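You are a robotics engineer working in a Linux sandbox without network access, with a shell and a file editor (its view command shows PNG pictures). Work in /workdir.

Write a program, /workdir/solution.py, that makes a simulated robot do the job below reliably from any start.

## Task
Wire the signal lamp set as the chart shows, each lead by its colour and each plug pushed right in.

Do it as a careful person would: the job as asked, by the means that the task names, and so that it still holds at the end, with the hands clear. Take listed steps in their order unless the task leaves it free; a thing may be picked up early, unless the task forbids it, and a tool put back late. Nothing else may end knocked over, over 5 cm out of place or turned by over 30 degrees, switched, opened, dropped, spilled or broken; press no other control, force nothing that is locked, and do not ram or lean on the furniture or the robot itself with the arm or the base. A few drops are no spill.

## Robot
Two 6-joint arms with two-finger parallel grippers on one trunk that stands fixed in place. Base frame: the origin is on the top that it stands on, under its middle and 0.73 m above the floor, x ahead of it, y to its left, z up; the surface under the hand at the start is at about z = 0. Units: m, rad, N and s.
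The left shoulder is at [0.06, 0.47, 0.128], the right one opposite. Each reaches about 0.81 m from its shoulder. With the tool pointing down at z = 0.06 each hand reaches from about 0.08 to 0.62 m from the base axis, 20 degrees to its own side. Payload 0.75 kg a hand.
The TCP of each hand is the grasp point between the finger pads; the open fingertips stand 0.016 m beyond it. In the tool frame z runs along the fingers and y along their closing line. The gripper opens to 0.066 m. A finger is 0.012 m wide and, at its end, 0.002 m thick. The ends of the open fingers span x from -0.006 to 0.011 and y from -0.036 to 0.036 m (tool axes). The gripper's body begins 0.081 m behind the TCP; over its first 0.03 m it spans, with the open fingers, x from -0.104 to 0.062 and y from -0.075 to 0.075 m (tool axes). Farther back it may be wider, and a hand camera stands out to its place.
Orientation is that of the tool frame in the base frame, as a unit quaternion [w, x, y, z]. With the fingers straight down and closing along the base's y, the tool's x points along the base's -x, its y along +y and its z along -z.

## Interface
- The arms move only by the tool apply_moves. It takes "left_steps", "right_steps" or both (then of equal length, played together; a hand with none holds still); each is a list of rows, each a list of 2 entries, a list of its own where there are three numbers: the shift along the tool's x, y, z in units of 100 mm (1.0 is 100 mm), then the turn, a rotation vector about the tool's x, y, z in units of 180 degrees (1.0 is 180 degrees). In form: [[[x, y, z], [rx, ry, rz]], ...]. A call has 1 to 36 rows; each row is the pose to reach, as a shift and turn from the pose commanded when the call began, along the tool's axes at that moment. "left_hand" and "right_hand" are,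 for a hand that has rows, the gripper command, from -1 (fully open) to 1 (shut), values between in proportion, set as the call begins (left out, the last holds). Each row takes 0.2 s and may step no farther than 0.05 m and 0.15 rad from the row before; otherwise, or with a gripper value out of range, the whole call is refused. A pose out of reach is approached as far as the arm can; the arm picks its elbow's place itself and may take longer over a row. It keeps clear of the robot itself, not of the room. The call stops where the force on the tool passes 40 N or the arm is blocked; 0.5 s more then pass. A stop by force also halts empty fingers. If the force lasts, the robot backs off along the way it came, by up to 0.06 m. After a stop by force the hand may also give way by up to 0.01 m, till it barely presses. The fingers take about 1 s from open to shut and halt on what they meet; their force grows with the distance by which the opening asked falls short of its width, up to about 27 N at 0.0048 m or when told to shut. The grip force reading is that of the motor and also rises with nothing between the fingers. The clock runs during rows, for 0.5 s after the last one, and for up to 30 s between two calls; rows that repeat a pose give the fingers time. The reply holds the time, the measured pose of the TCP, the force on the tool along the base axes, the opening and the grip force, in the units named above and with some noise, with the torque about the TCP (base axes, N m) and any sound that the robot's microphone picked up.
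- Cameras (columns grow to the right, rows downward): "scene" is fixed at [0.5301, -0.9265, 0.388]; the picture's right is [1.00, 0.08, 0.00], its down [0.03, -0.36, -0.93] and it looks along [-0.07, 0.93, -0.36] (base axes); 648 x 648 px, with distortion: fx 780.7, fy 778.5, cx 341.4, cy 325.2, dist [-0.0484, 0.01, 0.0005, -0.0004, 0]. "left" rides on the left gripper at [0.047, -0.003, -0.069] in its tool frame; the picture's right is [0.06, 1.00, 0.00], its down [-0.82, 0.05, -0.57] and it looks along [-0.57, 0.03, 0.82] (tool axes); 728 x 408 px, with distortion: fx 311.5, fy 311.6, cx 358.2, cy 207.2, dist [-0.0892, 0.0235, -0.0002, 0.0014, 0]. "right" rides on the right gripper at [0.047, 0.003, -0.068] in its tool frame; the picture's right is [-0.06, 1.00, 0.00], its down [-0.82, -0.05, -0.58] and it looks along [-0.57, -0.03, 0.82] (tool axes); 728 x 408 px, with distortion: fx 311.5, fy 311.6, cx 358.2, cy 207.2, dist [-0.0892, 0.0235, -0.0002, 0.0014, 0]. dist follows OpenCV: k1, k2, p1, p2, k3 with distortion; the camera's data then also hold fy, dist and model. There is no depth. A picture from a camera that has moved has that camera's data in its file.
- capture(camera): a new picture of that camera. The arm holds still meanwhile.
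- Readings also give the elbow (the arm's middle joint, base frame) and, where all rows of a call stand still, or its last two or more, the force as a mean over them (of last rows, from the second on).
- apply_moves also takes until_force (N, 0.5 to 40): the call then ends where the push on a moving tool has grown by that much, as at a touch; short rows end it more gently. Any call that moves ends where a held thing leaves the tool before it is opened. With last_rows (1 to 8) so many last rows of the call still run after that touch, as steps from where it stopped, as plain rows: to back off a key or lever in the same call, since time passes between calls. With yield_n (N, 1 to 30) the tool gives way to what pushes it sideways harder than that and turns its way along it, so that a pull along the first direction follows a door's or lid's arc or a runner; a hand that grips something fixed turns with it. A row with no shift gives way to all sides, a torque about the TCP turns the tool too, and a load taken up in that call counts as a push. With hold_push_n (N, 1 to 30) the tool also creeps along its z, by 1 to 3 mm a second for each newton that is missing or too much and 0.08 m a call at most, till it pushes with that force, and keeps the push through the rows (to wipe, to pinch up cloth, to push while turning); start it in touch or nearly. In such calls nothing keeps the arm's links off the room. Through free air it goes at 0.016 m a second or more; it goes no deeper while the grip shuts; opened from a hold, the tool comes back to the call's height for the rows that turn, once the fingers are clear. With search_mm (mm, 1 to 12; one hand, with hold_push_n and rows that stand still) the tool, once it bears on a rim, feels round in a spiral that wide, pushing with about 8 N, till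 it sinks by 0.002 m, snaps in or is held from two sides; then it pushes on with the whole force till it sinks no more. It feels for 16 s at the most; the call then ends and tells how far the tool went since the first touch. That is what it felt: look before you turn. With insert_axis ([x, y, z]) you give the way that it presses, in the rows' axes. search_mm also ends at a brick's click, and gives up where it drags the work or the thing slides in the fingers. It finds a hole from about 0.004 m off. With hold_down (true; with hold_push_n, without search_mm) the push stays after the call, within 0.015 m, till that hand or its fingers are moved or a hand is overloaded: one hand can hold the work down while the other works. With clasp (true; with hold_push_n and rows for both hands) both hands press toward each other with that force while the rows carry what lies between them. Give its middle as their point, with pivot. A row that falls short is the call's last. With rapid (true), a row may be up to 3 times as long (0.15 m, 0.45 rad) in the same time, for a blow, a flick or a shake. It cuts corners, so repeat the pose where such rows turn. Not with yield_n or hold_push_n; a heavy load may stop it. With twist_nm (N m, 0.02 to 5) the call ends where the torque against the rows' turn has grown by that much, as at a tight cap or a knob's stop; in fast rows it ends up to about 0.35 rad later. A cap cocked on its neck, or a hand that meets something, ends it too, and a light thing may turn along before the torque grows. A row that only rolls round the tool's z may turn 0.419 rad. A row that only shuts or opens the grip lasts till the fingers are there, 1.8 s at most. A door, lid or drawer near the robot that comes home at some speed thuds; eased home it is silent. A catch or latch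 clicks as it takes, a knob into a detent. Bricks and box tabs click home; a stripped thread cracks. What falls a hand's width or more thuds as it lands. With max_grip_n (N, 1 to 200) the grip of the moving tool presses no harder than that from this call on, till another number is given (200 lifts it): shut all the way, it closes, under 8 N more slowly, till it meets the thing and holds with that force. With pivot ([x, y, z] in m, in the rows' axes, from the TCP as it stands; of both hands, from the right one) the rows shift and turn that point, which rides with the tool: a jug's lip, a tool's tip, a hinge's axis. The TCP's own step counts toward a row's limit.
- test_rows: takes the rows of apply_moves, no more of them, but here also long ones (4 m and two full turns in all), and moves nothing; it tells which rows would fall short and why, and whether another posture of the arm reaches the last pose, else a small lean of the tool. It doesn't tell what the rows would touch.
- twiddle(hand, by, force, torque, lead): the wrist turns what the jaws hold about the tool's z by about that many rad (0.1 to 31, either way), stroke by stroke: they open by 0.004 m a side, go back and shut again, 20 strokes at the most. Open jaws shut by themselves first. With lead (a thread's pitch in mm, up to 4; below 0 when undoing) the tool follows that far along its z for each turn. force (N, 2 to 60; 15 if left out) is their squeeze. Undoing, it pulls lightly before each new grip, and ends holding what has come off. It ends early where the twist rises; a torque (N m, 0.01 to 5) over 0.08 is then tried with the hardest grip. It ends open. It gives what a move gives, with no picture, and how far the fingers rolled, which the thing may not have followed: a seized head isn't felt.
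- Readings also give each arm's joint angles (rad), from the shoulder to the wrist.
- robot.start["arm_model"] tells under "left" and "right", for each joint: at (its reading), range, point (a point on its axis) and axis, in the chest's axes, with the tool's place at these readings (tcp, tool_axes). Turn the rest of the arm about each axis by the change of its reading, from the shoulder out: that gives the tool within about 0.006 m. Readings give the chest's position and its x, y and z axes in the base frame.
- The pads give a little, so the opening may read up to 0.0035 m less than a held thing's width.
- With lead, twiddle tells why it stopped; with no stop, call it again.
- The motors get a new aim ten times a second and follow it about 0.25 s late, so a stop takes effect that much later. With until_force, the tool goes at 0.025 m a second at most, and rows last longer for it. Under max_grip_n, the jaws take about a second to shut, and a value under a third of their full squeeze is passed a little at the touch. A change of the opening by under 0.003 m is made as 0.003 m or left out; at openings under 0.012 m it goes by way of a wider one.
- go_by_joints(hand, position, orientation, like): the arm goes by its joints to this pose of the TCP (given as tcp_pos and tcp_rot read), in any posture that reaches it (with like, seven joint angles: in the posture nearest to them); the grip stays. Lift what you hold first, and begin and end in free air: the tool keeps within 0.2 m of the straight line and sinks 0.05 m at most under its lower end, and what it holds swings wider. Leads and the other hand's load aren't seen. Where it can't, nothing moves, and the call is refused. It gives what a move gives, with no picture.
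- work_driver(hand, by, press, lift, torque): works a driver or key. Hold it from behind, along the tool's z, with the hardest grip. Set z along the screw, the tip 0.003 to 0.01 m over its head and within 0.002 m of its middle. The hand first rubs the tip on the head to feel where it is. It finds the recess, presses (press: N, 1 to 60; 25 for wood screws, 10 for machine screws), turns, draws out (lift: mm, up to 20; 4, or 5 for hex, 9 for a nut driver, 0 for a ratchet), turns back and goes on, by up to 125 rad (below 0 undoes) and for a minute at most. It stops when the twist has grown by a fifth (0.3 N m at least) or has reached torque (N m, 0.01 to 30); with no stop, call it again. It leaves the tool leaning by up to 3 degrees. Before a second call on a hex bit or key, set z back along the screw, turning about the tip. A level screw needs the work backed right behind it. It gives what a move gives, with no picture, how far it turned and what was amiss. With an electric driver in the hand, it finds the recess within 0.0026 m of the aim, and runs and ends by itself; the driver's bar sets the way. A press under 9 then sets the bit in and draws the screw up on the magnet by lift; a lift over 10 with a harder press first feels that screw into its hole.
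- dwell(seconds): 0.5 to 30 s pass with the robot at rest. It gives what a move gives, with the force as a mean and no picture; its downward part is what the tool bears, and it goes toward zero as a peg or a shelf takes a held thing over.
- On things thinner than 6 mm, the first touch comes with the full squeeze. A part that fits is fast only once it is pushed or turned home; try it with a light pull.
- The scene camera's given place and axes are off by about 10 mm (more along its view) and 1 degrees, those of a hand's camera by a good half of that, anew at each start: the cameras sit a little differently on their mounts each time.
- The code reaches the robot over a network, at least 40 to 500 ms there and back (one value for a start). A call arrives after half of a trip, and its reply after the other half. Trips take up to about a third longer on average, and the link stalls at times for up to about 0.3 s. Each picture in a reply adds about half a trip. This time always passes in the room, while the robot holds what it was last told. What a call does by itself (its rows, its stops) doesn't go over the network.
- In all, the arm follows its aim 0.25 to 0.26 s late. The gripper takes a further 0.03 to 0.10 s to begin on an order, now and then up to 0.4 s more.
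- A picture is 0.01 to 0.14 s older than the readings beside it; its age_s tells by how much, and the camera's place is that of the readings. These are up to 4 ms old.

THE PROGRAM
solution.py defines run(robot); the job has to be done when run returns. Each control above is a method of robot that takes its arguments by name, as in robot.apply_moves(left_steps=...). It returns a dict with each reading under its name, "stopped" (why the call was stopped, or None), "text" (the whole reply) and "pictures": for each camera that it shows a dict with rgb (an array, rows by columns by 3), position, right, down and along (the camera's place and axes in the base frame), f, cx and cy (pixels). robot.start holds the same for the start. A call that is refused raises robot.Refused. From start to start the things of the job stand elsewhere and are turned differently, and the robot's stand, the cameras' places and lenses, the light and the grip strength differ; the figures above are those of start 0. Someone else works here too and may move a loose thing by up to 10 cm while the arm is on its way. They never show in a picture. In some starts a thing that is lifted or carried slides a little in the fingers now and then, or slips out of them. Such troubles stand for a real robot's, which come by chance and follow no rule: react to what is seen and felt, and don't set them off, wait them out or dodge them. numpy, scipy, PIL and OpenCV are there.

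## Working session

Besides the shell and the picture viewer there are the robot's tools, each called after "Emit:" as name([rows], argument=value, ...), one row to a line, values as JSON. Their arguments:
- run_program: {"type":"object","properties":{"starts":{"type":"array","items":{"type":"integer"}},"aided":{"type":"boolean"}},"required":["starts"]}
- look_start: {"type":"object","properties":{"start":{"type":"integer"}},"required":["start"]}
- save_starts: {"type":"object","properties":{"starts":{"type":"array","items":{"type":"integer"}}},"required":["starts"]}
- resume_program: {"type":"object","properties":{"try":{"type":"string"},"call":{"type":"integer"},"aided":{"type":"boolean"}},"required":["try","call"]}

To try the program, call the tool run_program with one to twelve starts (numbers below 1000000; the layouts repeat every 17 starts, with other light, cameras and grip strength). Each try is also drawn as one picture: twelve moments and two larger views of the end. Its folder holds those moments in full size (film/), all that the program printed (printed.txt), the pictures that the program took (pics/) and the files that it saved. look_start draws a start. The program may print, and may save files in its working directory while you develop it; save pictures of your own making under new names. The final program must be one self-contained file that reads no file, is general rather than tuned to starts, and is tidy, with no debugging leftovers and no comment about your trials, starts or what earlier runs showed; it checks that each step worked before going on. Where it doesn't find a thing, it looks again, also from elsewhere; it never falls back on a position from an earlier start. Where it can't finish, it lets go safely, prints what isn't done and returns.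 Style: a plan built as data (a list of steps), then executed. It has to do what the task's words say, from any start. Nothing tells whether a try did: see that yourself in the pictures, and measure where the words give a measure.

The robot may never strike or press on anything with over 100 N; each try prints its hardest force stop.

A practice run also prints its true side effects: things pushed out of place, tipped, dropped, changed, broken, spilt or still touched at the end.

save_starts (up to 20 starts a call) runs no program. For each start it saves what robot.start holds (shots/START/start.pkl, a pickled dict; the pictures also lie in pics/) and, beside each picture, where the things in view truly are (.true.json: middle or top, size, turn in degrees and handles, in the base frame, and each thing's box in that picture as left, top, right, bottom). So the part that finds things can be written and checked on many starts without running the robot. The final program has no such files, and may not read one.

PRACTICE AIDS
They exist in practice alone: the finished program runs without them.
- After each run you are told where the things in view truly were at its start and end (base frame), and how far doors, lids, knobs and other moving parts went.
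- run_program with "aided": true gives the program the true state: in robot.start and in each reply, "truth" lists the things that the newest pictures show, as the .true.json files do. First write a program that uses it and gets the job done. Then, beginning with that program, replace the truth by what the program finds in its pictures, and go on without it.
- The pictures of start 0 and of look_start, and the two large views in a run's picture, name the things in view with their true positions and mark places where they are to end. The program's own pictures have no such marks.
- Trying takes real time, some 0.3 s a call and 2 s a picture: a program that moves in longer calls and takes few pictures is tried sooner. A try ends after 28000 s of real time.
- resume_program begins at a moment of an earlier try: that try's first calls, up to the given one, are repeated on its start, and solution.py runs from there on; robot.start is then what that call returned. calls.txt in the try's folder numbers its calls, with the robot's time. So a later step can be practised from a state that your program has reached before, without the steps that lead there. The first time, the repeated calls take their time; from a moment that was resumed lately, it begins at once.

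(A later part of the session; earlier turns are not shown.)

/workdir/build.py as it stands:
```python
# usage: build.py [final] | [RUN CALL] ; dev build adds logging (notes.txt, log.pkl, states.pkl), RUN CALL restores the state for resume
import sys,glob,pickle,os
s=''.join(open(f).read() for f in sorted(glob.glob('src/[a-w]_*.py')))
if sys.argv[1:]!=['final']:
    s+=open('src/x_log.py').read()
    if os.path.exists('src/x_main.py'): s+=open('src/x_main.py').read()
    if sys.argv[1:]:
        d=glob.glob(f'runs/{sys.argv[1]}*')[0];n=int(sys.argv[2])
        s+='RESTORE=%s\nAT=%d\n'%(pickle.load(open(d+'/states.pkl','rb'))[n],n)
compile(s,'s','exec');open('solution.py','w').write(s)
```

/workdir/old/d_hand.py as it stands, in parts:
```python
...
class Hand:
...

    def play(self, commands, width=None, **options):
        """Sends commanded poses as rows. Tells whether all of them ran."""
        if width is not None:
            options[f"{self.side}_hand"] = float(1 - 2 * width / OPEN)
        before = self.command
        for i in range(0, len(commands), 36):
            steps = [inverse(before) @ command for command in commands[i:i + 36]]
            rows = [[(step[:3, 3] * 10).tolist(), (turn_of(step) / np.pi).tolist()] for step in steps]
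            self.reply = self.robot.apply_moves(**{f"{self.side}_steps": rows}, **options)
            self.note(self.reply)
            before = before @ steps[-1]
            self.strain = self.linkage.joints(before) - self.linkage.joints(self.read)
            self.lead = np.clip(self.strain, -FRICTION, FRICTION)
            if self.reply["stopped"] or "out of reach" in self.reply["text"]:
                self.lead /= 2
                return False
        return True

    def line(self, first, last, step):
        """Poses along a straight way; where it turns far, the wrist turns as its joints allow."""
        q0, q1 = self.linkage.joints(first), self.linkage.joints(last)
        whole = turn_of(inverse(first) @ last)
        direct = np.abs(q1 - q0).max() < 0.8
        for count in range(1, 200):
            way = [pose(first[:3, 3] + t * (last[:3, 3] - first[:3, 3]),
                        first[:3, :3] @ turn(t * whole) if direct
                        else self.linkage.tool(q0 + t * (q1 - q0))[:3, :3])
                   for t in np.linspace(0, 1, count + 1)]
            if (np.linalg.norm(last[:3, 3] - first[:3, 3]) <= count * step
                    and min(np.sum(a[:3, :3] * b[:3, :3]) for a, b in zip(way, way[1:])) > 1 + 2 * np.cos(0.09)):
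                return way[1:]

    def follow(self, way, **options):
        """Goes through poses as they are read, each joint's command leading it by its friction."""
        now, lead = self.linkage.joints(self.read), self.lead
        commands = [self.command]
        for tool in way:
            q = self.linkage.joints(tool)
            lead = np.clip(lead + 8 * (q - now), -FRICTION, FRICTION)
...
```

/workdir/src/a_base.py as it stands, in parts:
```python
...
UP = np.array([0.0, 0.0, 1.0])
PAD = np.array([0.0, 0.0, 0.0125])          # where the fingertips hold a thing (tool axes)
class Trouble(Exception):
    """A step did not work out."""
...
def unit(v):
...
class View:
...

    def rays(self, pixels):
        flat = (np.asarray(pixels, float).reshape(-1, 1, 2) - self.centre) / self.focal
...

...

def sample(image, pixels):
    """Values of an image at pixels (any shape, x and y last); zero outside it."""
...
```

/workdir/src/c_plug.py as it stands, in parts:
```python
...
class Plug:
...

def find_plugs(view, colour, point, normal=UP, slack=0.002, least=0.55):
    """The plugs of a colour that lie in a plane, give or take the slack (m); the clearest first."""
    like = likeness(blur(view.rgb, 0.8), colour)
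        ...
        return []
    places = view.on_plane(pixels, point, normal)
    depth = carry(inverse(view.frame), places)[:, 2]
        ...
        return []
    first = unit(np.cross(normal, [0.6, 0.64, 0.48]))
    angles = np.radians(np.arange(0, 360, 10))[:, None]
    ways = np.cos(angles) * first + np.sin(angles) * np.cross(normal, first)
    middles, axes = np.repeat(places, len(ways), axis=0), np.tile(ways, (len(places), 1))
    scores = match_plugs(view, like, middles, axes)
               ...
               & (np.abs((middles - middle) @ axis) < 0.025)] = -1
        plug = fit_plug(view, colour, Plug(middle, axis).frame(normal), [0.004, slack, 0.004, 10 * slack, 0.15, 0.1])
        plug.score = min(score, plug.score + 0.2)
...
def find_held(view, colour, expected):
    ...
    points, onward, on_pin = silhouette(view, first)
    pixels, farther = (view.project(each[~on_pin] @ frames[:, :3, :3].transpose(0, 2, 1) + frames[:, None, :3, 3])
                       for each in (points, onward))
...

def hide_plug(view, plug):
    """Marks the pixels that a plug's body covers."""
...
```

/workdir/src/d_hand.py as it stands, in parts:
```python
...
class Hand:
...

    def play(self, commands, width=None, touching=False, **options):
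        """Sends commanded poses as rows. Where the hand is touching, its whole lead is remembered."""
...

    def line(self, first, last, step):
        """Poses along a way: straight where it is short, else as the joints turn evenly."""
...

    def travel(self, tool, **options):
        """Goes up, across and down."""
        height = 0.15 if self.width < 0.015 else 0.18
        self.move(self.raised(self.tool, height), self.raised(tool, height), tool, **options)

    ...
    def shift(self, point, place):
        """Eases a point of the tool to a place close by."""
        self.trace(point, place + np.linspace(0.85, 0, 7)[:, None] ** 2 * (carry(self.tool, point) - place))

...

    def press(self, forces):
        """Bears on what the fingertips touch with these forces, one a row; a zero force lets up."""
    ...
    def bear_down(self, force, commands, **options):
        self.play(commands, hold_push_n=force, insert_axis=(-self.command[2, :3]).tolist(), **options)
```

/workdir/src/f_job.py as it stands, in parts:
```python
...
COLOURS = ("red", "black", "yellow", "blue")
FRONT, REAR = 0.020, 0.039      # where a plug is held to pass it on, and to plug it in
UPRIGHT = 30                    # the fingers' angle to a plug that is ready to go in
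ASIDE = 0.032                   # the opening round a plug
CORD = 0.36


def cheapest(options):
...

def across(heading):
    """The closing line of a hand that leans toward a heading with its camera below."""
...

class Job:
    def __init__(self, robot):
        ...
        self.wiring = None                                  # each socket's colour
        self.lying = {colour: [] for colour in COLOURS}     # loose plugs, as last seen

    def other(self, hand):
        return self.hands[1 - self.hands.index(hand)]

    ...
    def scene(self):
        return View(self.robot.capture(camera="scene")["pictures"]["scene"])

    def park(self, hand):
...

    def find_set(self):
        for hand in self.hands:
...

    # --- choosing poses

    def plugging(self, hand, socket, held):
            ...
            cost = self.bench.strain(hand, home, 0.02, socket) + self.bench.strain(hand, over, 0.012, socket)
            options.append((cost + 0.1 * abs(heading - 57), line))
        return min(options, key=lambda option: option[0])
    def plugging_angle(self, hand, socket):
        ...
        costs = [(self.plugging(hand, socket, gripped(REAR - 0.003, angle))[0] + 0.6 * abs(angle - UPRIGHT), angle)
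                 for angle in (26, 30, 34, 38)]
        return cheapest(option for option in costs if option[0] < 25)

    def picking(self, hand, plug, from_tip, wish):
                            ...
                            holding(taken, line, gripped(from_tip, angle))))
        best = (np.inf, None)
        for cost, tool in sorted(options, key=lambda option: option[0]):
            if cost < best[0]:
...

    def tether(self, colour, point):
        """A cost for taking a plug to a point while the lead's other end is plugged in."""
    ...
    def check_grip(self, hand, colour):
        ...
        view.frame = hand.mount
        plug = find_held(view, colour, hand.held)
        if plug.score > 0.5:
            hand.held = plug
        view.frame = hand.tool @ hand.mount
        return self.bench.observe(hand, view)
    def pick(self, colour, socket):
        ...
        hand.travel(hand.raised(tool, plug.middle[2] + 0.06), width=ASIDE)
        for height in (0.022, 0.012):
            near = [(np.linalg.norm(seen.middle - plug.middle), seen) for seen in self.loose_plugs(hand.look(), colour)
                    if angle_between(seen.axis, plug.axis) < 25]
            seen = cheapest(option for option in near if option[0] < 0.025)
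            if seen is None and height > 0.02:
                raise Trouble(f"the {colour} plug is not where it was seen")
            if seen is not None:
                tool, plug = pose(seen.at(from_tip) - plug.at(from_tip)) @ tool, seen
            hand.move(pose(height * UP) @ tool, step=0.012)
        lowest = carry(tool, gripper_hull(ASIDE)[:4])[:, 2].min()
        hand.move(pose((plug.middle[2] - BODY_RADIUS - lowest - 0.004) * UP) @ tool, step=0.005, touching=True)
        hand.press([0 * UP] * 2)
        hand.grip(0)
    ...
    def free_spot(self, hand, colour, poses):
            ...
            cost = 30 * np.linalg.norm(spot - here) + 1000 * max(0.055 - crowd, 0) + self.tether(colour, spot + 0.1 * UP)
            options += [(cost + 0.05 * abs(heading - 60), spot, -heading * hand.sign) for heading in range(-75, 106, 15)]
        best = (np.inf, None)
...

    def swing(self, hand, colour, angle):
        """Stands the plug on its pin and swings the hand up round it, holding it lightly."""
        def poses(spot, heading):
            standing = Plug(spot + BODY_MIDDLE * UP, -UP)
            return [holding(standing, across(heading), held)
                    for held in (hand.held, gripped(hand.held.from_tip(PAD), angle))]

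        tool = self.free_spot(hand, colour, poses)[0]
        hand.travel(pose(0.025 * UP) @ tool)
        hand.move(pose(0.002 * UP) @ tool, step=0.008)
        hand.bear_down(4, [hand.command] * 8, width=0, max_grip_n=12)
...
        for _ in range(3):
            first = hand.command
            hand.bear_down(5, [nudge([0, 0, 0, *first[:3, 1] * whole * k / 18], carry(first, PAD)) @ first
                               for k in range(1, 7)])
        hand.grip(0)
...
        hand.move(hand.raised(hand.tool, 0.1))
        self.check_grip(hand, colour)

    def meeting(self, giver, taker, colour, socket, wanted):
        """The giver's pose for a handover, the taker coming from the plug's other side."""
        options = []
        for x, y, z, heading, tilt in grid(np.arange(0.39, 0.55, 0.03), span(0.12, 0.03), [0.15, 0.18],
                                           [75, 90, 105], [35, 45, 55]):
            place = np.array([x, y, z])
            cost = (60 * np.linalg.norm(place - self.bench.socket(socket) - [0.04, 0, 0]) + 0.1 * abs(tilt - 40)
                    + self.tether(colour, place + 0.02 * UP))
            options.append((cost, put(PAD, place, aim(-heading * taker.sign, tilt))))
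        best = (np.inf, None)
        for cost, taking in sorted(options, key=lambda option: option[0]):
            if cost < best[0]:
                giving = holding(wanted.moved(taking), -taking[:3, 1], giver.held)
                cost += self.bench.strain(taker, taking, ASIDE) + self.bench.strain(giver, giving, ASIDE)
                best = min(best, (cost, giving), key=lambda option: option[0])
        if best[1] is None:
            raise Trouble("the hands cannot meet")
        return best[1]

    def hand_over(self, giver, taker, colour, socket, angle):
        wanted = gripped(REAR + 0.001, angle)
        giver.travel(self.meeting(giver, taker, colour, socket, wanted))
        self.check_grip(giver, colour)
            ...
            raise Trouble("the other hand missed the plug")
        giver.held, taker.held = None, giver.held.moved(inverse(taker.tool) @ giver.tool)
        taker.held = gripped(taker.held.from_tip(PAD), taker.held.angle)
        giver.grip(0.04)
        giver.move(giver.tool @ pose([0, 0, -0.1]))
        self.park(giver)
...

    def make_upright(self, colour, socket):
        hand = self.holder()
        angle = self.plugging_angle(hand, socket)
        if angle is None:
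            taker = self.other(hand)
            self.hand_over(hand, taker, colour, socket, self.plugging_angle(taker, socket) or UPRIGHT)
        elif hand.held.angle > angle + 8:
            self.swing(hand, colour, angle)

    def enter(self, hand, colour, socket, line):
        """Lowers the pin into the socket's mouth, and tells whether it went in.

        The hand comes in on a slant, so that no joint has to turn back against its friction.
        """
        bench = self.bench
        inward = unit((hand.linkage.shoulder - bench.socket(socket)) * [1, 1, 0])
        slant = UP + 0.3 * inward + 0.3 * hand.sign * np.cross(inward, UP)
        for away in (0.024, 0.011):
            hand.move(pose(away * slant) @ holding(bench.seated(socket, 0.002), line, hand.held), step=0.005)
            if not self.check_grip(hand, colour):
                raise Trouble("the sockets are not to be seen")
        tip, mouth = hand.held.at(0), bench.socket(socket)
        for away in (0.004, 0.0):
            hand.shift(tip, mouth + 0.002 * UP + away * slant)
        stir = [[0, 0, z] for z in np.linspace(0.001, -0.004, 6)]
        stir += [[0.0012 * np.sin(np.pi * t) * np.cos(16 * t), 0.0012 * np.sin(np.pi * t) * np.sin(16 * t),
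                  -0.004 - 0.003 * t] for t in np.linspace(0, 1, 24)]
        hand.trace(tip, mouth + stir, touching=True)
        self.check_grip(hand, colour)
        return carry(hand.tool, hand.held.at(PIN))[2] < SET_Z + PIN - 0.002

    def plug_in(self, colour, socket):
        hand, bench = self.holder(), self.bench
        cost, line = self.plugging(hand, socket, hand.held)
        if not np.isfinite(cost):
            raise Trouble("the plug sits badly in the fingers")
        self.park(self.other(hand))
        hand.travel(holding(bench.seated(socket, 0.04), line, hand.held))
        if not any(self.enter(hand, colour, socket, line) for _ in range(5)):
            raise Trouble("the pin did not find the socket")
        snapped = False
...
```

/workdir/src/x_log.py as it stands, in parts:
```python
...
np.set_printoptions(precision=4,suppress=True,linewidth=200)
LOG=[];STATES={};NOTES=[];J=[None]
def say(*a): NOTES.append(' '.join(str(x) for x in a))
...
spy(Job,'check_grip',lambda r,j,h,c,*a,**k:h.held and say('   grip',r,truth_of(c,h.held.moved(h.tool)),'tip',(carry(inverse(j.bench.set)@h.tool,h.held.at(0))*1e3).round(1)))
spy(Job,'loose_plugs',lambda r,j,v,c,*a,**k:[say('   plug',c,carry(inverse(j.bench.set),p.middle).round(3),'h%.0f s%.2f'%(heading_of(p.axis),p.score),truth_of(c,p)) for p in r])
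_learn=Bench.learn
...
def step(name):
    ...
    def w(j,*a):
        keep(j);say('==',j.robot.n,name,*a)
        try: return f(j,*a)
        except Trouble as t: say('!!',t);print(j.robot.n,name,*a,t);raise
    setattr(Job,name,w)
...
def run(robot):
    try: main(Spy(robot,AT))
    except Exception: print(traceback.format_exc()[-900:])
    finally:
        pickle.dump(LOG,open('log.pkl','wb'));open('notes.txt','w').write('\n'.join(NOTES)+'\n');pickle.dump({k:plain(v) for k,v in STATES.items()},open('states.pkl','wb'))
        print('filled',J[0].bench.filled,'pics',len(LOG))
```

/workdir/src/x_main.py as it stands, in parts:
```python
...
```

View /workdir/v/a.png

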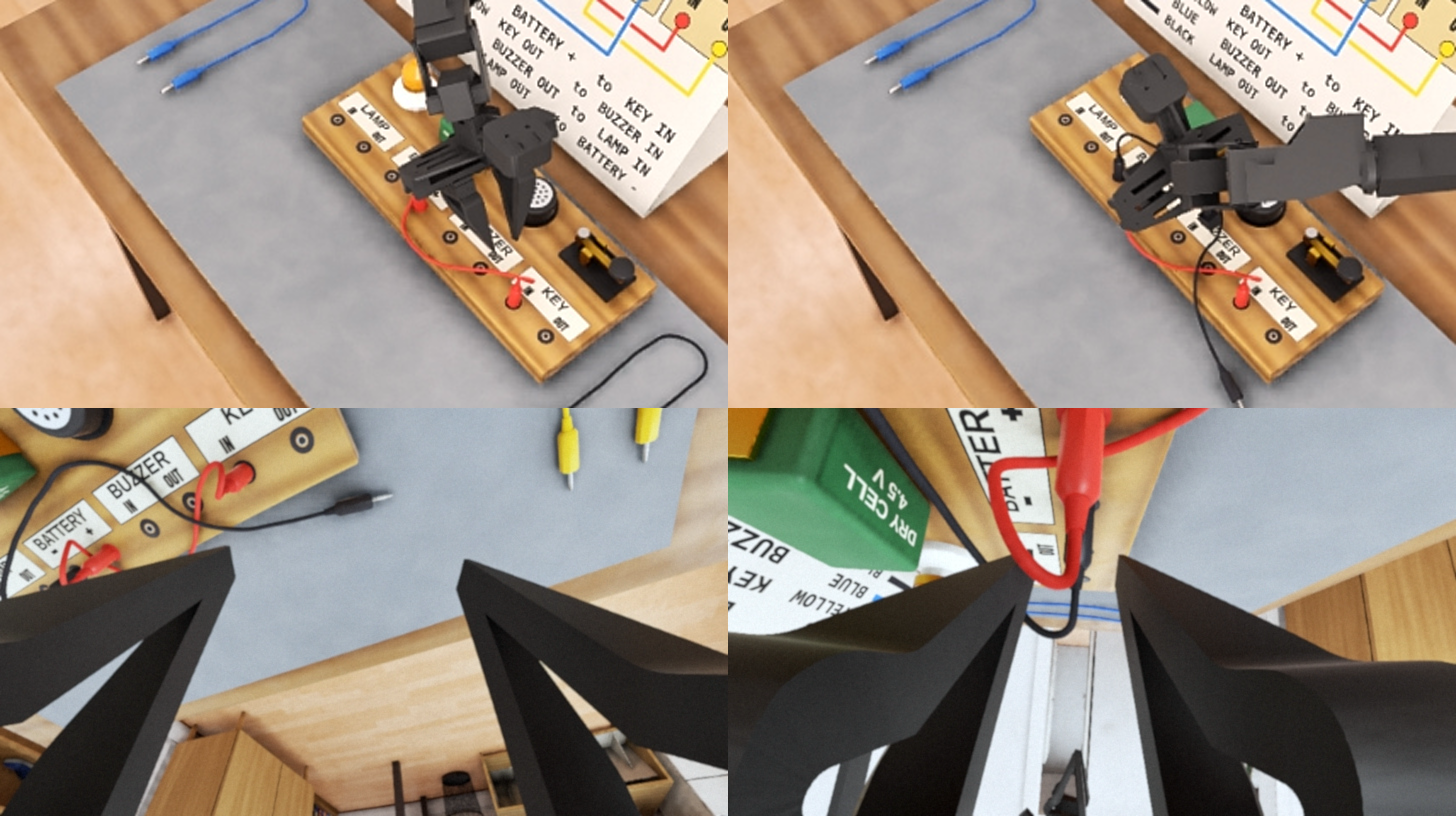

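```bash
cd /workdir
python - <<'E'
s=open('src/c_plug.py').read()
a=s.index('    pixels, farther = (view.project(each[~on_pin]');b=s.index('def hide_plug')
s=s[:a]+'''    pixels, farther = (view.project(each @ frames[:, :3, :3].transpose(0, 2, 1) + frames[:, None, :3, 3])
                       for each in (points, onward))
    image = np.dstack([blur(view.rgb, 1.0), view.clear])
    inner, outer = (sample(image, pixels + away * sideways(pixels, farther)) for away in (-2.5, 2.5))
    steps, shown = (inner - outer)[..., :3], inner[..., 3] * outer[..., 3]
    contrast = np.where(on_pin, 0.6 * np.linalg.norm(steps, axis=2), steps @ TINTS[colour])
    scores = np.mean(shown * ramp(contrast, 5, 40) + 0.5 * (1 - shown), axis=1) - np.abs(slips) @ [5, 2, 0.1]
    guesses = [first]
    for _ in range(6):
        guesses.append(frames[scores.argmax()])
        scores[np.abs(pixels - pixels[scores.argmax()]).max(axis=(1, 2)) < 5] = -9
    fits = [fit_plug(view, colour, guess, [0.003, 0.001, 0.003, 0.02, 0.07, 0.1], (4, 3, 2, 2)) for guess in guesses]
    best = max(fits, key=lambda plug: plug.score - surprise(plug))
    unmoved = fit_plug(view, colour, first, [1e-4, 2e-4, 1e-4, 0.005, 0.002, 0.1], (3, 2, 2))
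    return best if best.score > max(0.5, min(expected.score - 0.05, unmoved.score + 0.12)) else expected


'''+s[b:]
s=s.replace("[0.004, slack, 0.004, 10 * slack, 0.15, 0.1]","[0.004, 0.002, 0.004, 0.05, 0.15, 0.1]")
s=s.replace('''def find_plugs(view, colour, point, normal=UP, slack=0.002, least=0.55):
    """The plugs of a colour that lie in a plane, give or take the slack (m); the clearest first."""''','''def find_plugs(view, colour, height, least=0.55):
    """The plugs of a colour that lie about level at a height."""''')
s=s.replace("places = view.on_plane(pixels, point, normal)","places = view.at_height(pixels, height)")
s=s.replace('''    first = unit(np.cross(normal, [0.6, 0.64, 0.48]))
    angles = np.radians(np.arange(0, 360, 10))[:, None]
    ways = np.cos(angles) * first + np.sin(angles) * np.cross(normal, first)
''','''    ways = np.array([turn(angle * UP)[0] for angle in np.radians(np.arange(0, 360, 10))])
''').replace("Plug(middle, axis).frame(normal)","Plug(middle, axis).frame(UP)")
open('src/c_plug.py','w').write(s)

s=open('src/a_base.py').read()
a=s.index('    def rays');b=s.index('def sample')
s=s[:a]+'''    def at_height(self, pixels, height):
        """Where the rays through some pixels reach a height."""
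        flat = (np.asarray(pixels, float).reshape(-1, 1, 2) - self.centre) / self.focal
        xy = cv2.undistortPoints(flat, np.eye(3), self.dist).reshape(-1, 2)
        rays, eye = np.column_stack([xy, np.ones(len(xy))]) @ self.frame[:3, :3].T, self.frame[:3, 3]
        return eye + rays * (height - eye[2]) / rays[:, 2:]


'''+s[b:]
open('src/a_base.py','w').write(s)

s=open('src/d_hand.py').read()
a=s.index('    def play');b=s.index('    def line')
s=s[:a]+'''    def play(self, commands, width=None, **options):
        """Sends commanded poses as rows."""
        if width is not None:
            options[f"{self.side}_hand"] = float(1 - 2 * width / OPEN)
        poses = [self.command]
        for command in commands:
            before = poses[-1]
            step = inverse(before) @ command
            change = np.r_[step[:3, 3], turn_of(step)]
            count = int(max(np.linalg.norm(change[:3]) / 0.045, np.linalg.norm(change[3:]) / 0.14)) + 1
            poses += [before @ nudge(change * (k + 1) / count) for k in range(count)]
        for i in range(0, len(poses) - 1, 36):
            steps = [inverse(poses[i]) @ command for command in poses[i + 1:i + 37]]
            rows = [[(step[:3, 3] * 10).tolist(), (turn_of(step) / np.pi).tolist()] for step in steps]
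            reply = self.robot.apply_moves(**{f"{self.side}_steps": rows}, **options)
            self.note(reply)
            self.lead = self.linkage.joints(poses[i] @ steps[-1]) - self.linkage.joints(self.read)
            if reply["stopped"] or "out of reach" in self.text:
                self.lead = np.zeros(6)
            if self.held and self.width < 0.0085:
                self.held = None
                raise Trouble("the plug slipped from the fingers")
            if reply["stopped"] or "out of reach" in self.text:
                raise Trouble(f"the {self.side} hand was stopped: {reply['stopped'] or 'out of reach'}")

    def follow(self, way, touching=False, **options):
        """Goes through poses as they are read, each joint's command leading it by its friction."""
        now, lead, commands = self.linkage.joints(self.read), self.lead, []
        for tool in way + way[-1:] * 2:
            q = self.linkage.joints(tool)
            lead = np.clip(lead + 8 * (q - now), -FRICTION, FRICTION)
            commands.append(self.shifted(tool, lead))
            now = q
        self.play(commands, **options)
        if not touching:
            self.lead = lead

'''+s[b:]
s=s.replace('''tolist(), **options)
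''','''tolist(), **options)
        self.lead = self.linkage.levers(self.linkage.joints(self.read)) @ -self.force / STIFFNESS
''')
s=s.replace("np.linspace(0.85, 0, 7)","np.linspace(0.8, 0, 5)")
s=s.replace('''    def travel(self, tool, **options):
        """Goes up, across and down."""
        height = 0.15 if self.width < 0.015 else 0.18
''','''    def leaned(self, tool):
        """The pose, leaned about the fingertips toward the shoulder as far as the reach asks."""
        tip = carry(tool, PAD)
        hinge = unit(np.cross(tip - self.linkage.shoulder, UP))
        leans = [nudge([0, 0, 0, *hinge * angle], tip) @ tool for angle in np.radians(np.arange(0, 26, 5))]
        return next((lean for lean in leans if self.slack(lean) > 3), self.linkage.drawn_in(leans[2]))

    def travel(self, tool, height=0.16, **options):
        """Goes up, across and down."""
''')
open('src/d_hand.py','w').write(s)

s=open('src/f_job.py').read()
s=s.replace("FRONT, REAR = 0.020, 0.039 ","FRONT, REAR = 0.023, 0.040 ")
s=s.replace('''# loose plugs, as last seen
''','''# loose plugs, as last seen
        self.mistaken = []                                  # places where a plug seemed to lie, but didn't
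        self.scene_frame = None                             # the scene camera's true pose
''')
s=s.replace('''["pictures"]["scene"])
''','''["pictures"]["scene"], self.scene_frame)
''')
a=s.index('    def find_set');b=s.index('    # --- choosing poses')
s=s[:a]+'''    def overlook(self, hand):
        """Finds the set anew from above with one hand's camera."""
        for x, y, tilt in ((0.39, 0.16, 8), (0.44, 0.14, 18), (0.36, 0.2, -2), (0.42, 0.05, 22), (0.48, 0.2, 0)):
            hand.travel(hand.linkage.drawn_in(pose([x, y * hand.sign, 0.24], aim(-10 * hand.sign, tilt))))
            if self.bench.observe(hand, hand.look(learn_mount=hand.width > 0.06), widely=True):
                return
        raise Trouble(f"the {hand.side} hand's camera does not find the set")

    def find_set(self):
        for hand in self.hands:
            self.park(hand)
        for hand in self.hands:
            self.overlook(hand)
            for y, z, heading, tilt in ((0.2, 0.15, 85, 10), (0.13, 0.13, 50, 28)):
                place = carry(self.bench.set, [0.06, y * hand.sign, z])
                hand.travel(hand.linkage.drawn_in(pose(place, aim(-heading * hand.sign, tilt))))
                self.bench.observe(hand, hand.look(learn_mount=True))
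            self.park(hand)

    def align(self, view):
        """Puts the scene camera's pose right by its view of the set."""
        frames = slid(self.bench.set, span(0.08, 0.01), span(0.125, 0.0125), span(0.07, 0.07))
        sighting = find_face(view, SET_FACE, frames)
        if sighting:
            self.scene_frame = view.frame = self.bench.set @ inverse(sighting.frame) @ view.frame
        return view

    def chart_views(self):
        yield self.align(self.scene())
        for x, y, heading in ((0.07, 0.14, 150), (0.06, 0.25, 135), (0.04, 0.06, 160)):
            for hand in self.hands:
                place = [self.bench.set[0, 3] + x, y * hand.sign, 0.22]
                hand.move(hand.linkage.drawn_in(pose(place, aim(-heading * hand.sign, 55))))
                yield hand.look()
                self.park(hand)

    def read_chart(self):
        behind = self.bench.set @ pose([-0.16, 0, 0])
        frames = slid(behind, span(0.12, 0.015), span(0.27, 0.015), span(0.35, 0.07))
        for view in self.chart_views():
            sighting = find_face(view, CHART_FACE, frames, tries=6)
            dots = read_dots(view, sighting.frame) if sighting else []
            if all(dots.count(colour) == 2 for colour in COLOURS):
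                self.wiring, self.bench.chart = dots, sighting.frame
                return
        raise Trouble("the chart could not be read")

    def loose_plugs(self, view, colour):
        """The plugs of a colour that a view shows lying on the board or on the set, the clearest first."""
        for index in self.bench.filled:
            hide_plug(view, self.bench.seated(index))
        found = []
        for top in (BOARD_Z, SET_Z):
            for plug in find_plugs(view, colour, top + BODY_RADIUS):
                place = carry(inverse(self.bench.set), plug.middle)
                on_set, off_board = outside(place, [[0, 0]], SET_HALF) < 0, outside(place, [BOARD_MIDDLE], BOARD_HALF)
                mistakes = sum(np.linalg.norm(plug.middle - other) < 0.02 for other in self.mistaken)
                plug.score -= 0.08 * on_set + 0.1 * (off_board > 0) + 0.1 * mistakes
                if on_set == (top == SET_Z) and off_board < 0.12:
                    found.append(plug)
        loose = 2 - list(self.bench.filled.values()).count(colour)
        return sorted(found, key=lambda plug: -plug.score)[:loose]

    def seek(self, colour):
        """Looks over the board, where the lead was last seen first, till a loose plug shows."""
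        view, before = self.scene(), self.lying[colour]
        self.lying = {each: self.loose_plugs(view, each) for each in COLOURS}
        places = [plug.middle for plug in self.lying[colour] + before]
        places += [carry(self.bench.set, [x, y * side, BOARD_Z]) for x, y in
                   ((0.13, 0.3), (0.14, 0.1), (0.0, 0.3), (0.02, 0.1), (0.23, 0.3), (-0.1, 0.3)) for side in (1, -1)]
        best = []
        for number, place in enumerate(places):
            hand = self.hands[int(place[1] < 0)]
            tool = self.viewpoint(hand, place, 0.27)
            if tool is not None:
                self.park(self.other(hand))
                hand.travel(tool, width=OPEN)
                view = hand.look()
                self.bench.observe(hand, view)
                best = max(self.loose_plugs(view, colour), best, key=lambda plugs: plugs[0].score if plugs else 0)
            if best and best[0].score > 0.72 - 0.3 * number / len(places):
                self.lying[colour] = [plug for plug in best if plug.score > best[0].score - 0.2]
                return
        raise Trouble(f"no loose {colour} plug is to be seen")

'''+s[b:]
s=s.replace('''            options.append((cost + 0.1 * abs(heading - 57), line))''','''            hidden = socket + hand.sign in self.bench.filled or socket + 2 * hand.sign in self.bench.filled
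            options.append((cost + 0.1 * abs(heading - 57) + 0.6 * hidden * max(heading - 50, 0), line))''')
s=s.replace('''                 for angle in (26, 30, 34, 38)]
        return cheapest(option for option in costs if option[0] < 25)''','''                 for angle in (26, 30, 34)]
        own_side = self.bench.socket(socket)[1] * hand.sign > 0
        return cheapest(option for option in costs if own_side or option[0] < 8)''')
s=s.replace('''        plug = find_held(view, colour, hand.held)
        if plug.score > 0.5:
            hand.held = plug
''','''        hand.held = find_held(view, colour, hand.held)
''')
a=s.index('        for height in (0.022, 0.012):');b=s.index('        lowest = carry(tool, gripper_hull')
s=s[:a]+'''        near = [(np.linalg.norm(seen.middle - plug.middle), seen) for seen in self.loose_plugs(hand.look(), colour)
                if angle_between(seen.axis, plug.axis) < 25]
        seen = cheapest(option for option in near if option[0] < 0.025)
        if seen is None:
            self.mistaken.append(plug.middle)
            raise Trouble(f"the {colour} plug is not where it was seen")
        self.lying[colour].remove(plug)
        tool, plug = pose(seen.at(from_tip) - plug.at(from_tip)) @ tool, seen
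        hand.move(pose(0.02 * UP) @ tool, step=0.012)
        hand.settle(PAD, carry(tool, PAD) + 0.012 * UP, 0.0015, tries=2)
'''+s[b:]
a=s.index('    def swing');b=s.index('    def hand_over')
s=s[:a]+'''    def swing(self, hand, colour, angle):
        """Stands the plug on its pin and swings the hand up round it, holding it lightly."""
        def poses(spot, heading):
            axis = aim(heading, np.clip(64 - hand.held.angle, -6, 4))[:, 2]
            return [holding(Plug(spot - BODY_MIDDLE * axis, axis), across(heading), held)
                    for held in (hand.held, gripped(hand.held.from_tip(PAD), angle))]

        tool = self.free_spot(hand, colour, poses)[0]
        hand.travel(pose(0.025 * UP) @ tool, height=0.12)
        hand.move(pose(0.002 * UP) @ tool, step=0.008)
        hand.bear_down(4, [hand.command] * 8, width=0, max_grip_n=12)
        standing, whole = hand.held.moved(hand.tool), np.radians(hand.held.angle - angle - 3)
        for _ in range(3):
            first = hand.command
            hand.bear_down(5, [nudge([0, 0, 0, *first[:3, 1] * whole * k / 18], carry(first, PAD)) @ first
                               for k in range(1, 7)])
        hand.grip(0)
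        hand.held = gripped(hand.held.from_tip(PAD) - 0.002, standing.moved(inverse(hand.tool)).angle)
        hand.move(hand.raised(hand.tool, 0.09))
        self.check_grip(hand, colour)

    def lay_down(self, hand, colour):
        def poses(spot, heading):
            lying = Plug(spot + (BODY_RADIUS + 0.004) * UP, aim(heading, 90)[:, 2])
            return [holding(lying, -across(heading), gripped(BODY_MIDDLE, np.clip(hand.held.angle, 55, 110)))]

        tool = self.free_spot(hand, colour, poses)[0]
        lowest = min(carry(tool, hand.held.at(place))[2] for place in (0, PLUG_END))
        tool[2, 3] += max(BOARD_Z + 0.006 - lowest, 0)
        hand.travel(pose(0.025 * UP) @ tool)
        hand.move(tool, step=0.006, touching=True)
        self.lying[colour].append(hand.held.moved(hand.tool))
        hand.let_go(ASIDE)
        hand.move(hand.raised(hand.tool, 0.1))

    def meeting(self, giver, taker, colour, socket, wanted):
        """The giver's pose for a handover ahead of the set, the taker coming from the plug's other side."""
        options = []
        ahead = carry(self.bench.set, SOCKETS[socket] + [0.11, 0, 0.07])
        for x, y, z, heading, tilt, lean in grid(np.arange(0.42, 0.61, 0.02), span(0.12, 0.03), [0.12, 0.15, 0.18],
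                                                 [75, 90, 105], [35, 45, 55], [0, 15, 30]):
            place = np.array([x, y, z])
            cost = (np.abs(place - ahead) @ [150, 40, 50] + 0.1 * abs(tilt - 40) + 0.1 * lean
                    + self.tether(colour, place + 0.02 * UP))
            options.append((cost, put(PAD, place, turn([0, -np.radians(lean), 0]) @ aim(-heading * taker.sign, tilt))))

        def giving(taking):
            return holding(wanted.moved(taking), -taking[:3, 1], giver.held)

        taking = thriftiest(options, lambda tool: self.bench.strain(taker, tool, 0.045)
                            + self.bench.strain(giver, giving(tool), 0.04))[1]
        if taking is None:
            raise Trouble("the hands cannot meet")
        return giving(taking)

'''+s[b:]
s=s.replace('''def across(heading):''','''def thriftiest(options, more):
    """The least (cost, choice) once more(choice) is added, which is worked out only where it matters."""
    best = (np.inf, None)
    for cost, choice in sorted(options, key=lambda option: option[0]):
        if cost < best[0]:
            best = min(best, (cost + more(choice), choice), key=lambda option: option[0])
    return best


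def across(heading):''')
a=s.index('        best = (np.inf, None)\n        for cost, tool in');b=s.index('    def tether')
s=s[:a]+'''        return thriftiest(options, lambda tool: self.bench.strain(hand, tool, ASIDE))

'''+s[b:]
a=s.index('            options += [(cost + 0.05 * abs(heading - 60)');b=s.index('    def swing')
s=s[:a]+'''            options += [(cost + 0.05 * abs(heading - 60), (spot, -heading * hand.sign)) for heading in range(-75, 106, 15)]
        choice = thriftiest(options, lambda choice: sum(self.bench.strain(hand, tool, 0.02) for tool in poses(*choice)))[1]
        if choice is None:
            raise Trouble("there is no free place on the board")
        return poses(*choice)

'''+s[b:]
s=s.replace("        wanted = gripped(REAR + 0.001, angle)\n","        wanted = gripped(REAR, angle)\n        self.park(taker)\n")
s=s.replace('''        giver.held, taker.held = None, giver.held.moved(inverse(taker.tool) @ giver.tool)
        taker.held = gripped(taker.held.from_tip(PAD), taker.held.angle)
        giver.grip(0.04)
''','''        passed = giver.held.moved(inverse(taker.tool) @ giver.tool)
        taker.held = gripped(passed.from_tip(PAD), passed.angle)
        giver.let_go(0.04)
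''')
a=s.index('    def make_upright')
s=s[:a]+'''    def make_upright(self, colour, socket):
        """Gets the plug into the hand that is to plug it in, held by its rear and nearly along the fingers."""
        for _ in range(4):
            hand = self.holder()
            angle, from_tip = self.plugging_angle(hand, socket), hand.held.from_tip(PAD)
            if angle is None and from_tip < FRONT + 0.005 and hand.held.angle > 52:
                taker = self.other(hand)
                self.hand_over(hand, taker, colour, socket, self.plugging_angle(taker, socket) or UPRIGHT)
            elif angle is None or not 0.027 < from_tip < 0.048 or not 8 < hand.held.angle < 78:
                break
            elif hand.held.angle > angle + 10:
                self.swing(hand, colour, angle)
            elif np.isfinite(self.plugging(hand, socket, hand.held)[0]):
                return
        self.lay_down(self.holder(), colour)
        raise Trouble("the plug sat badly in the fingers")

    def enter(self, hand, colour, socket, line):
        """Lowers the pin into the socket's mouth, and tells whether it went in.

        The hand comes in on a slant, so that no joint has to turn back against its friction.
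        """
        bench = self.bench
        inward = unit((hand.linkage.shoulder - bench.socket(socket)) * [1, 1, 0])
        slant = UP + 0.35 * inward + 0.35 * hand.sign * np.cross(inward, UP)
        for away in (0.018, 0.009):
            hand.move(pose(away * slant) @ holding(bench.seated(socket, 0.002), line, hand.held), step=0.01)
            if not self.check_grip(hand, colour):
                raise Trouble("the sockets are not to be seen")
        tip, mouth = hand.held.at(0), bench.socket(socket)
        for away in (0.004, 0.0):
            hand.shift(tip, mouth + 0.002 * UP + away * slant)
        hand.trace(tip, mouth + np.linspace(0.001, -0.006, 6)[:, None] * UP, touching=True)
        hand.press(swaying(6, 1.5, line))
        self.check_grip(hand, colour)
        return carry(hand.tool, hand.held.at(PIN))[2] < SET_Z + PIN - 0.002

    def plug_in(self, colour, socket):
        """Comes in low from the front, which leaves the slack of the cord ahead of the sockets."""
        hand, bench = self.holder(), self.bench
        line = self.plugging(hand, socket, hand.held)[1]
        self.park(self.other(hand))
        hand.travel(hand.leaned(pose(0.08 * bench.set[:3, 0]) @ holding(bench.seated(socket, 0.02), line, hand.held)),
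                    height=0.13)
        if not any(self.enter(hand, colour, socket, line) for _ in range(4)):
            raise Trouble("the pin did not find the socket")
        snapped = False
        for push in (10, 14, 18, 22, 26, 30, 32):
            if not snapped:
                hand.press(swaying(push, 4, line))
                snapped = "snap" in hand.text
        hand.press([0 * UP] * 2)
        bench.loosen(0.002)
        bench.filled[socket] = colour
        if snapped:
            self.home.add(socket)
        hand.let_go(0.024)
        hand.move(hand.tool @ pose([0, 0, -0.06]))
        self.park(hand)

    def recover(self):
        """After trouble: lifts the hands, opens the empty ones and finds the set anew."""
        for hand in self.hands:
            hand.move(hand.raised(hand.tool, 0.12))
            if not hand.held:
                hand.grip(OPEN)
                self.park(hand)
        if self.wiring:
            self.overlook(self.holder() or self.hands[0])

    def finish(self, colour):
        """Lays down what is still held and takes the hands away."""
        if self.holder():
            self.lay_down(self.holder(), colour)
        for hand in self.hands:
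            self.park(hand)


# ----------------------------------------------------------------- the plan

Step = namedtuple("Step", "aim actions arguments tries")

SURVEY = [Step("find the set", ["find_set"], (), 2),
          Step("read the chart", ["read_chart"], (), 2)]


def wiring_plan(wiring):
    """Lead by lead and from the middle of the row outward; a long lead comes last, outer end first."""
    plan = []
    leads = [sorted((socket for socket, each in enumerate(wiring) if each == colour), key=lambda s: abs(s - 3.5))
             for colour in COLOURS]
    for long in (False, True):
        for inner, outer in leads:
            if (abs(inner - outer) > 4) == long:
                plan += [Step(f"put the {wiring[socket]} plug into {SOCKET_NAMES[socket]}",
                              ["pick", "make_upright", "plug_in"], (wiring[socket], socket), 4)
                         for socket in ((outer, inner) if long else (inner, outer))]
    return plan


def execute(job, step):
    """Carries out a step, beginning it anew after trouble. Tells whether it was done."""
    for attempt in range(step.tries):
        try:
            if attempt:
                job.recover()
            for action in step.actions:
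                getattr(job, action)(*step.arguments)
            return True
        except (Trouble, job.robot.Refused) as trouble:
            print(f"Trying to {step.aim}: {trouble}")
    return False


def run(robot):
    job = Job(robot)
    if all(execute(job, step) for step in SURVEY):
        for step in wiring_plan(job.wiring):
            if not execute(job, step):
                print(f"NOT DONE: {step.aim}")
                job.finish(step.arguments[0])
'''
s=s.replace('''CORD = 0.36
''','''CORD = 0.36
SOCKET_NAMES = ("LAMP IN", "LAMP OUT", "BATTERY -", "BATTERY +", "BUZZER IN", "BUZZER OUT", "KEY IN", "KEY OUT")
''')
s=s.replace('''class Job:''','''def swaying(push, sway, line):
    """Forces that push down while they sway fore and aft, and half as much along the closing line."""
    return [-push * min(k / 3, 1) * UP + sway * (np.sin(k * np.pi / 4) * np.cross(line, UP) + np.sin(k * np.pi / 8) * line / 2)
            for k in range(1, 17)]


class Job:''')
s=s.replace('''        self.mistaken = []  ''','''        self.home = set()                                   # sockets whose plug has snapped in
        self.mistaken = []  ''')
open('src/f_job.py','w').write(s)
s=open('src/d_hand.py').read()
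s=s.replace('''    def press(''','''    def let_go(self, width):
        self.held = None
        self.grip(width)

    def press(''')
open('src/d_hand.py','w').write(s)
open('src/x_main.py','w').write('''_ex=execute
def execute(job,step):
    if RESTORE and (step.arguments[1] in job.bench.filled if step.arguments else job.wiring or (step.actions==['find_set'] and job.bench.set is not None)):return True
    return _ex(job,step)
''')
s=open('src/x_log.py').read()
s=s.replace("say('!!',t);print(j.robot.n,name,*a,t);raise","say('!!',t);print(j.robot.n,end=' ');raise")
s=s.replace("print('filled',J[0].bench.filled,'pics',len(LOG))","print('home',J[0].home,'filled',len(J[0].bench.filled),'pics',len(LOG))")
s=s.replace("print(traceback.format_exc()[-900:])","print(traceback.format_exc()[-600:])")
s=s.replace("[say('   plug',c,carry(inverse(j.bench.set),p.middle).round(3),'h%.0f s%.2f'%(heading_of(p.axis),p.score),truth_of(c,p)) for p in r])","[say('   ',c,(1e3*carry(inverse(j.bench.set),p.middle)).round().astype(int),'h%.0f s%.2f'%(heading_of(p.axis),p.score)) for p in r if c==COL[0]])")
s=s.replace("        keep(j);say('=='","        COL[0]=a and a[0];keep(j);say('=='").replace("J=[None]","J=[None];COL=[None]")
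open('src/x_log.py','w').write(s)
E
python t_held.py 017:black:26,27,28,29,30 2>&1 | tail -8
cat > t1.py <<'E'
from t_reach import *
import time
print([s.arguments for s in wiring_plan(W)])
for n in (0,1,2,3,5,10,12):
    j=mk(n);o=[]
    for st in wiring_plan(W):
        c,s=st.arguments;h=j.hands[c in('red','blue')];a=j.plugging_angle(h,s)
        if a is None:
            t=j.other(h);a=j.plugging_angle(t,s);h.held=gripped(FRONT,80);t0=time.time();g=j.meeting(h,t,c,s,gripped(REAR,a));p=h.held.moved(inverse(j.bench.set)@g);h=t
            o.append('%d:H%d%s%d'%(s,a,(p.middle*100).round().astype(int),angle_between(p.axis,-UP)))
        else:o.append('%d:%d'%(s,a))
        H=gripped(.038,a);k,l=j.plugging(h,s,H);f=h.leaned(pose(.08*j.bench.set[:3,0])@holding(j.bench.seated(s,.02),l,H))
        o[-1]+='/h%.0f x%.0f'%(abs(heading_of(np.cross(l,UP))-heading_of(j.bench.set[:3,0])),100*carry(inverse(j.bench.set)@f,PAD)[0])+'!'*int(h.slack(f)<0)
        j.bench.filled[s]=c
    print(n,*o,round(time.time()-t0,1))
E
python t1.py
```

```text
017 27 35.8@38 -> 37.1@51.1 d-1.1 s1.00 roll-1 t0.3 
017 28 37.1@51 -> 37.5@50.6 d-1.8 s0.69 roll-6 t0.3 tip [ 47.8 -65.   54.3] tilt 0.7/1 err [0.1 0.4 0.8]
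017 29 37.6@48 -> 37.2@49.1 d-1.4 s0.73 roll-0 t0.3 tip [ 47.7 -67.5  50.3] tilt 1.6/3 err [0.  1.5 1.8]
Traceback (most recent call last):
  File "/workdir/t_held.py", line 21, in <module>
    print(r,i,'%.1f@%.0f -> %.1f@%.1f d%.1f s%.2f roll%.0f t%.1f'%(x.from_tip(PAD)*1e3,x.angle,p.from_tip(PAD)*1e3,p.angle,p.depth*1e3,p.score,np.degrees(p.dbg[3][5]),t),o)
                                                                                                                                                          ^^^^^
AttributeError: 'Plug' object has no attribute 'dbg'
[('red', 3), ('red', 6), ('black', 2), ('black', 1), ('yellow', 4), ('yellow', 7), ('blue', 0), ('blue', 5)]
0 3:30/h58 x13 6:34/h80 x13 2:H30[15 -5 11]4/h72 x13 1:H30[15 -5 11]4/h65 x13 4:30/h50 x13 7:30/h80 x13 0:30/h58 x13 5:30/h20 x13 0.7
1 3:30/h57 x13 6:H30[17 12 11]18/h88 x13 2:H30[15 -8 11]14/h73 x13 1:H30[15 -8 11]14/h65 x13 4:30/h50 x13 7:30/h80 x13 0:30/h57 x13 5:H30[16  3 11]24/h20 x13 0.4
2 3:34/h65 x13 6:H30[14  0 11]4/h88 x13 2:34/h73 x13 1:H30[ 15 -12  11]24/h65 x13 4:30/h50 x13 7:30/h80 x13 0:30/h57 x13 5:H30[14 -1 11]14/h20 x13 0.4
3 3:30/h58 x13 6:H30[14 -3 11]21/h88 x13 2:H30[16 -6 11]30/h72 x13 1:H30[ 15 -12  11]29/h65 x13 4:30/h50 x13 7:30/h80 x13 0:30/h58 x13 5:H30[15  0 11]38/h20 x13 0.7
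5 3:30/h58 x13 6:H30[15  4 11]33/h88 x13 2:H30[14 -8 11]29/h72 x13 1:H30[14 -8 11]29/h65 x13 4:30/h50 x13 7:30/h80 x13 0:30/h58 x13 5:H30[15  4 11]38/h20 x13 0.5
10 3:30/h58 x13 6:H30[15 11 11]29/h88 x13 2:H30[15 -4 11]29/h72 x13 1:H30[15 -4 11]29/h65 x13 4:30/h50 x13 7:30/h80 x13 0:30/h58 x13 5:30/h20 x13 0.8
12 3:30/h58 x13 6:H30[15 14 11]18/h88 x13 2:H30[15 -1 11]21/h73 x13 1:H30[15 -1 11]21/h65 x13 4:H30[16  2 11]21/h20 x13 7:30/h80 x13 0:30/h58 x13 5:30/h28 x13 0.6
```

```bash
cd /workdir && python build.py
```

```text
(no output)
```

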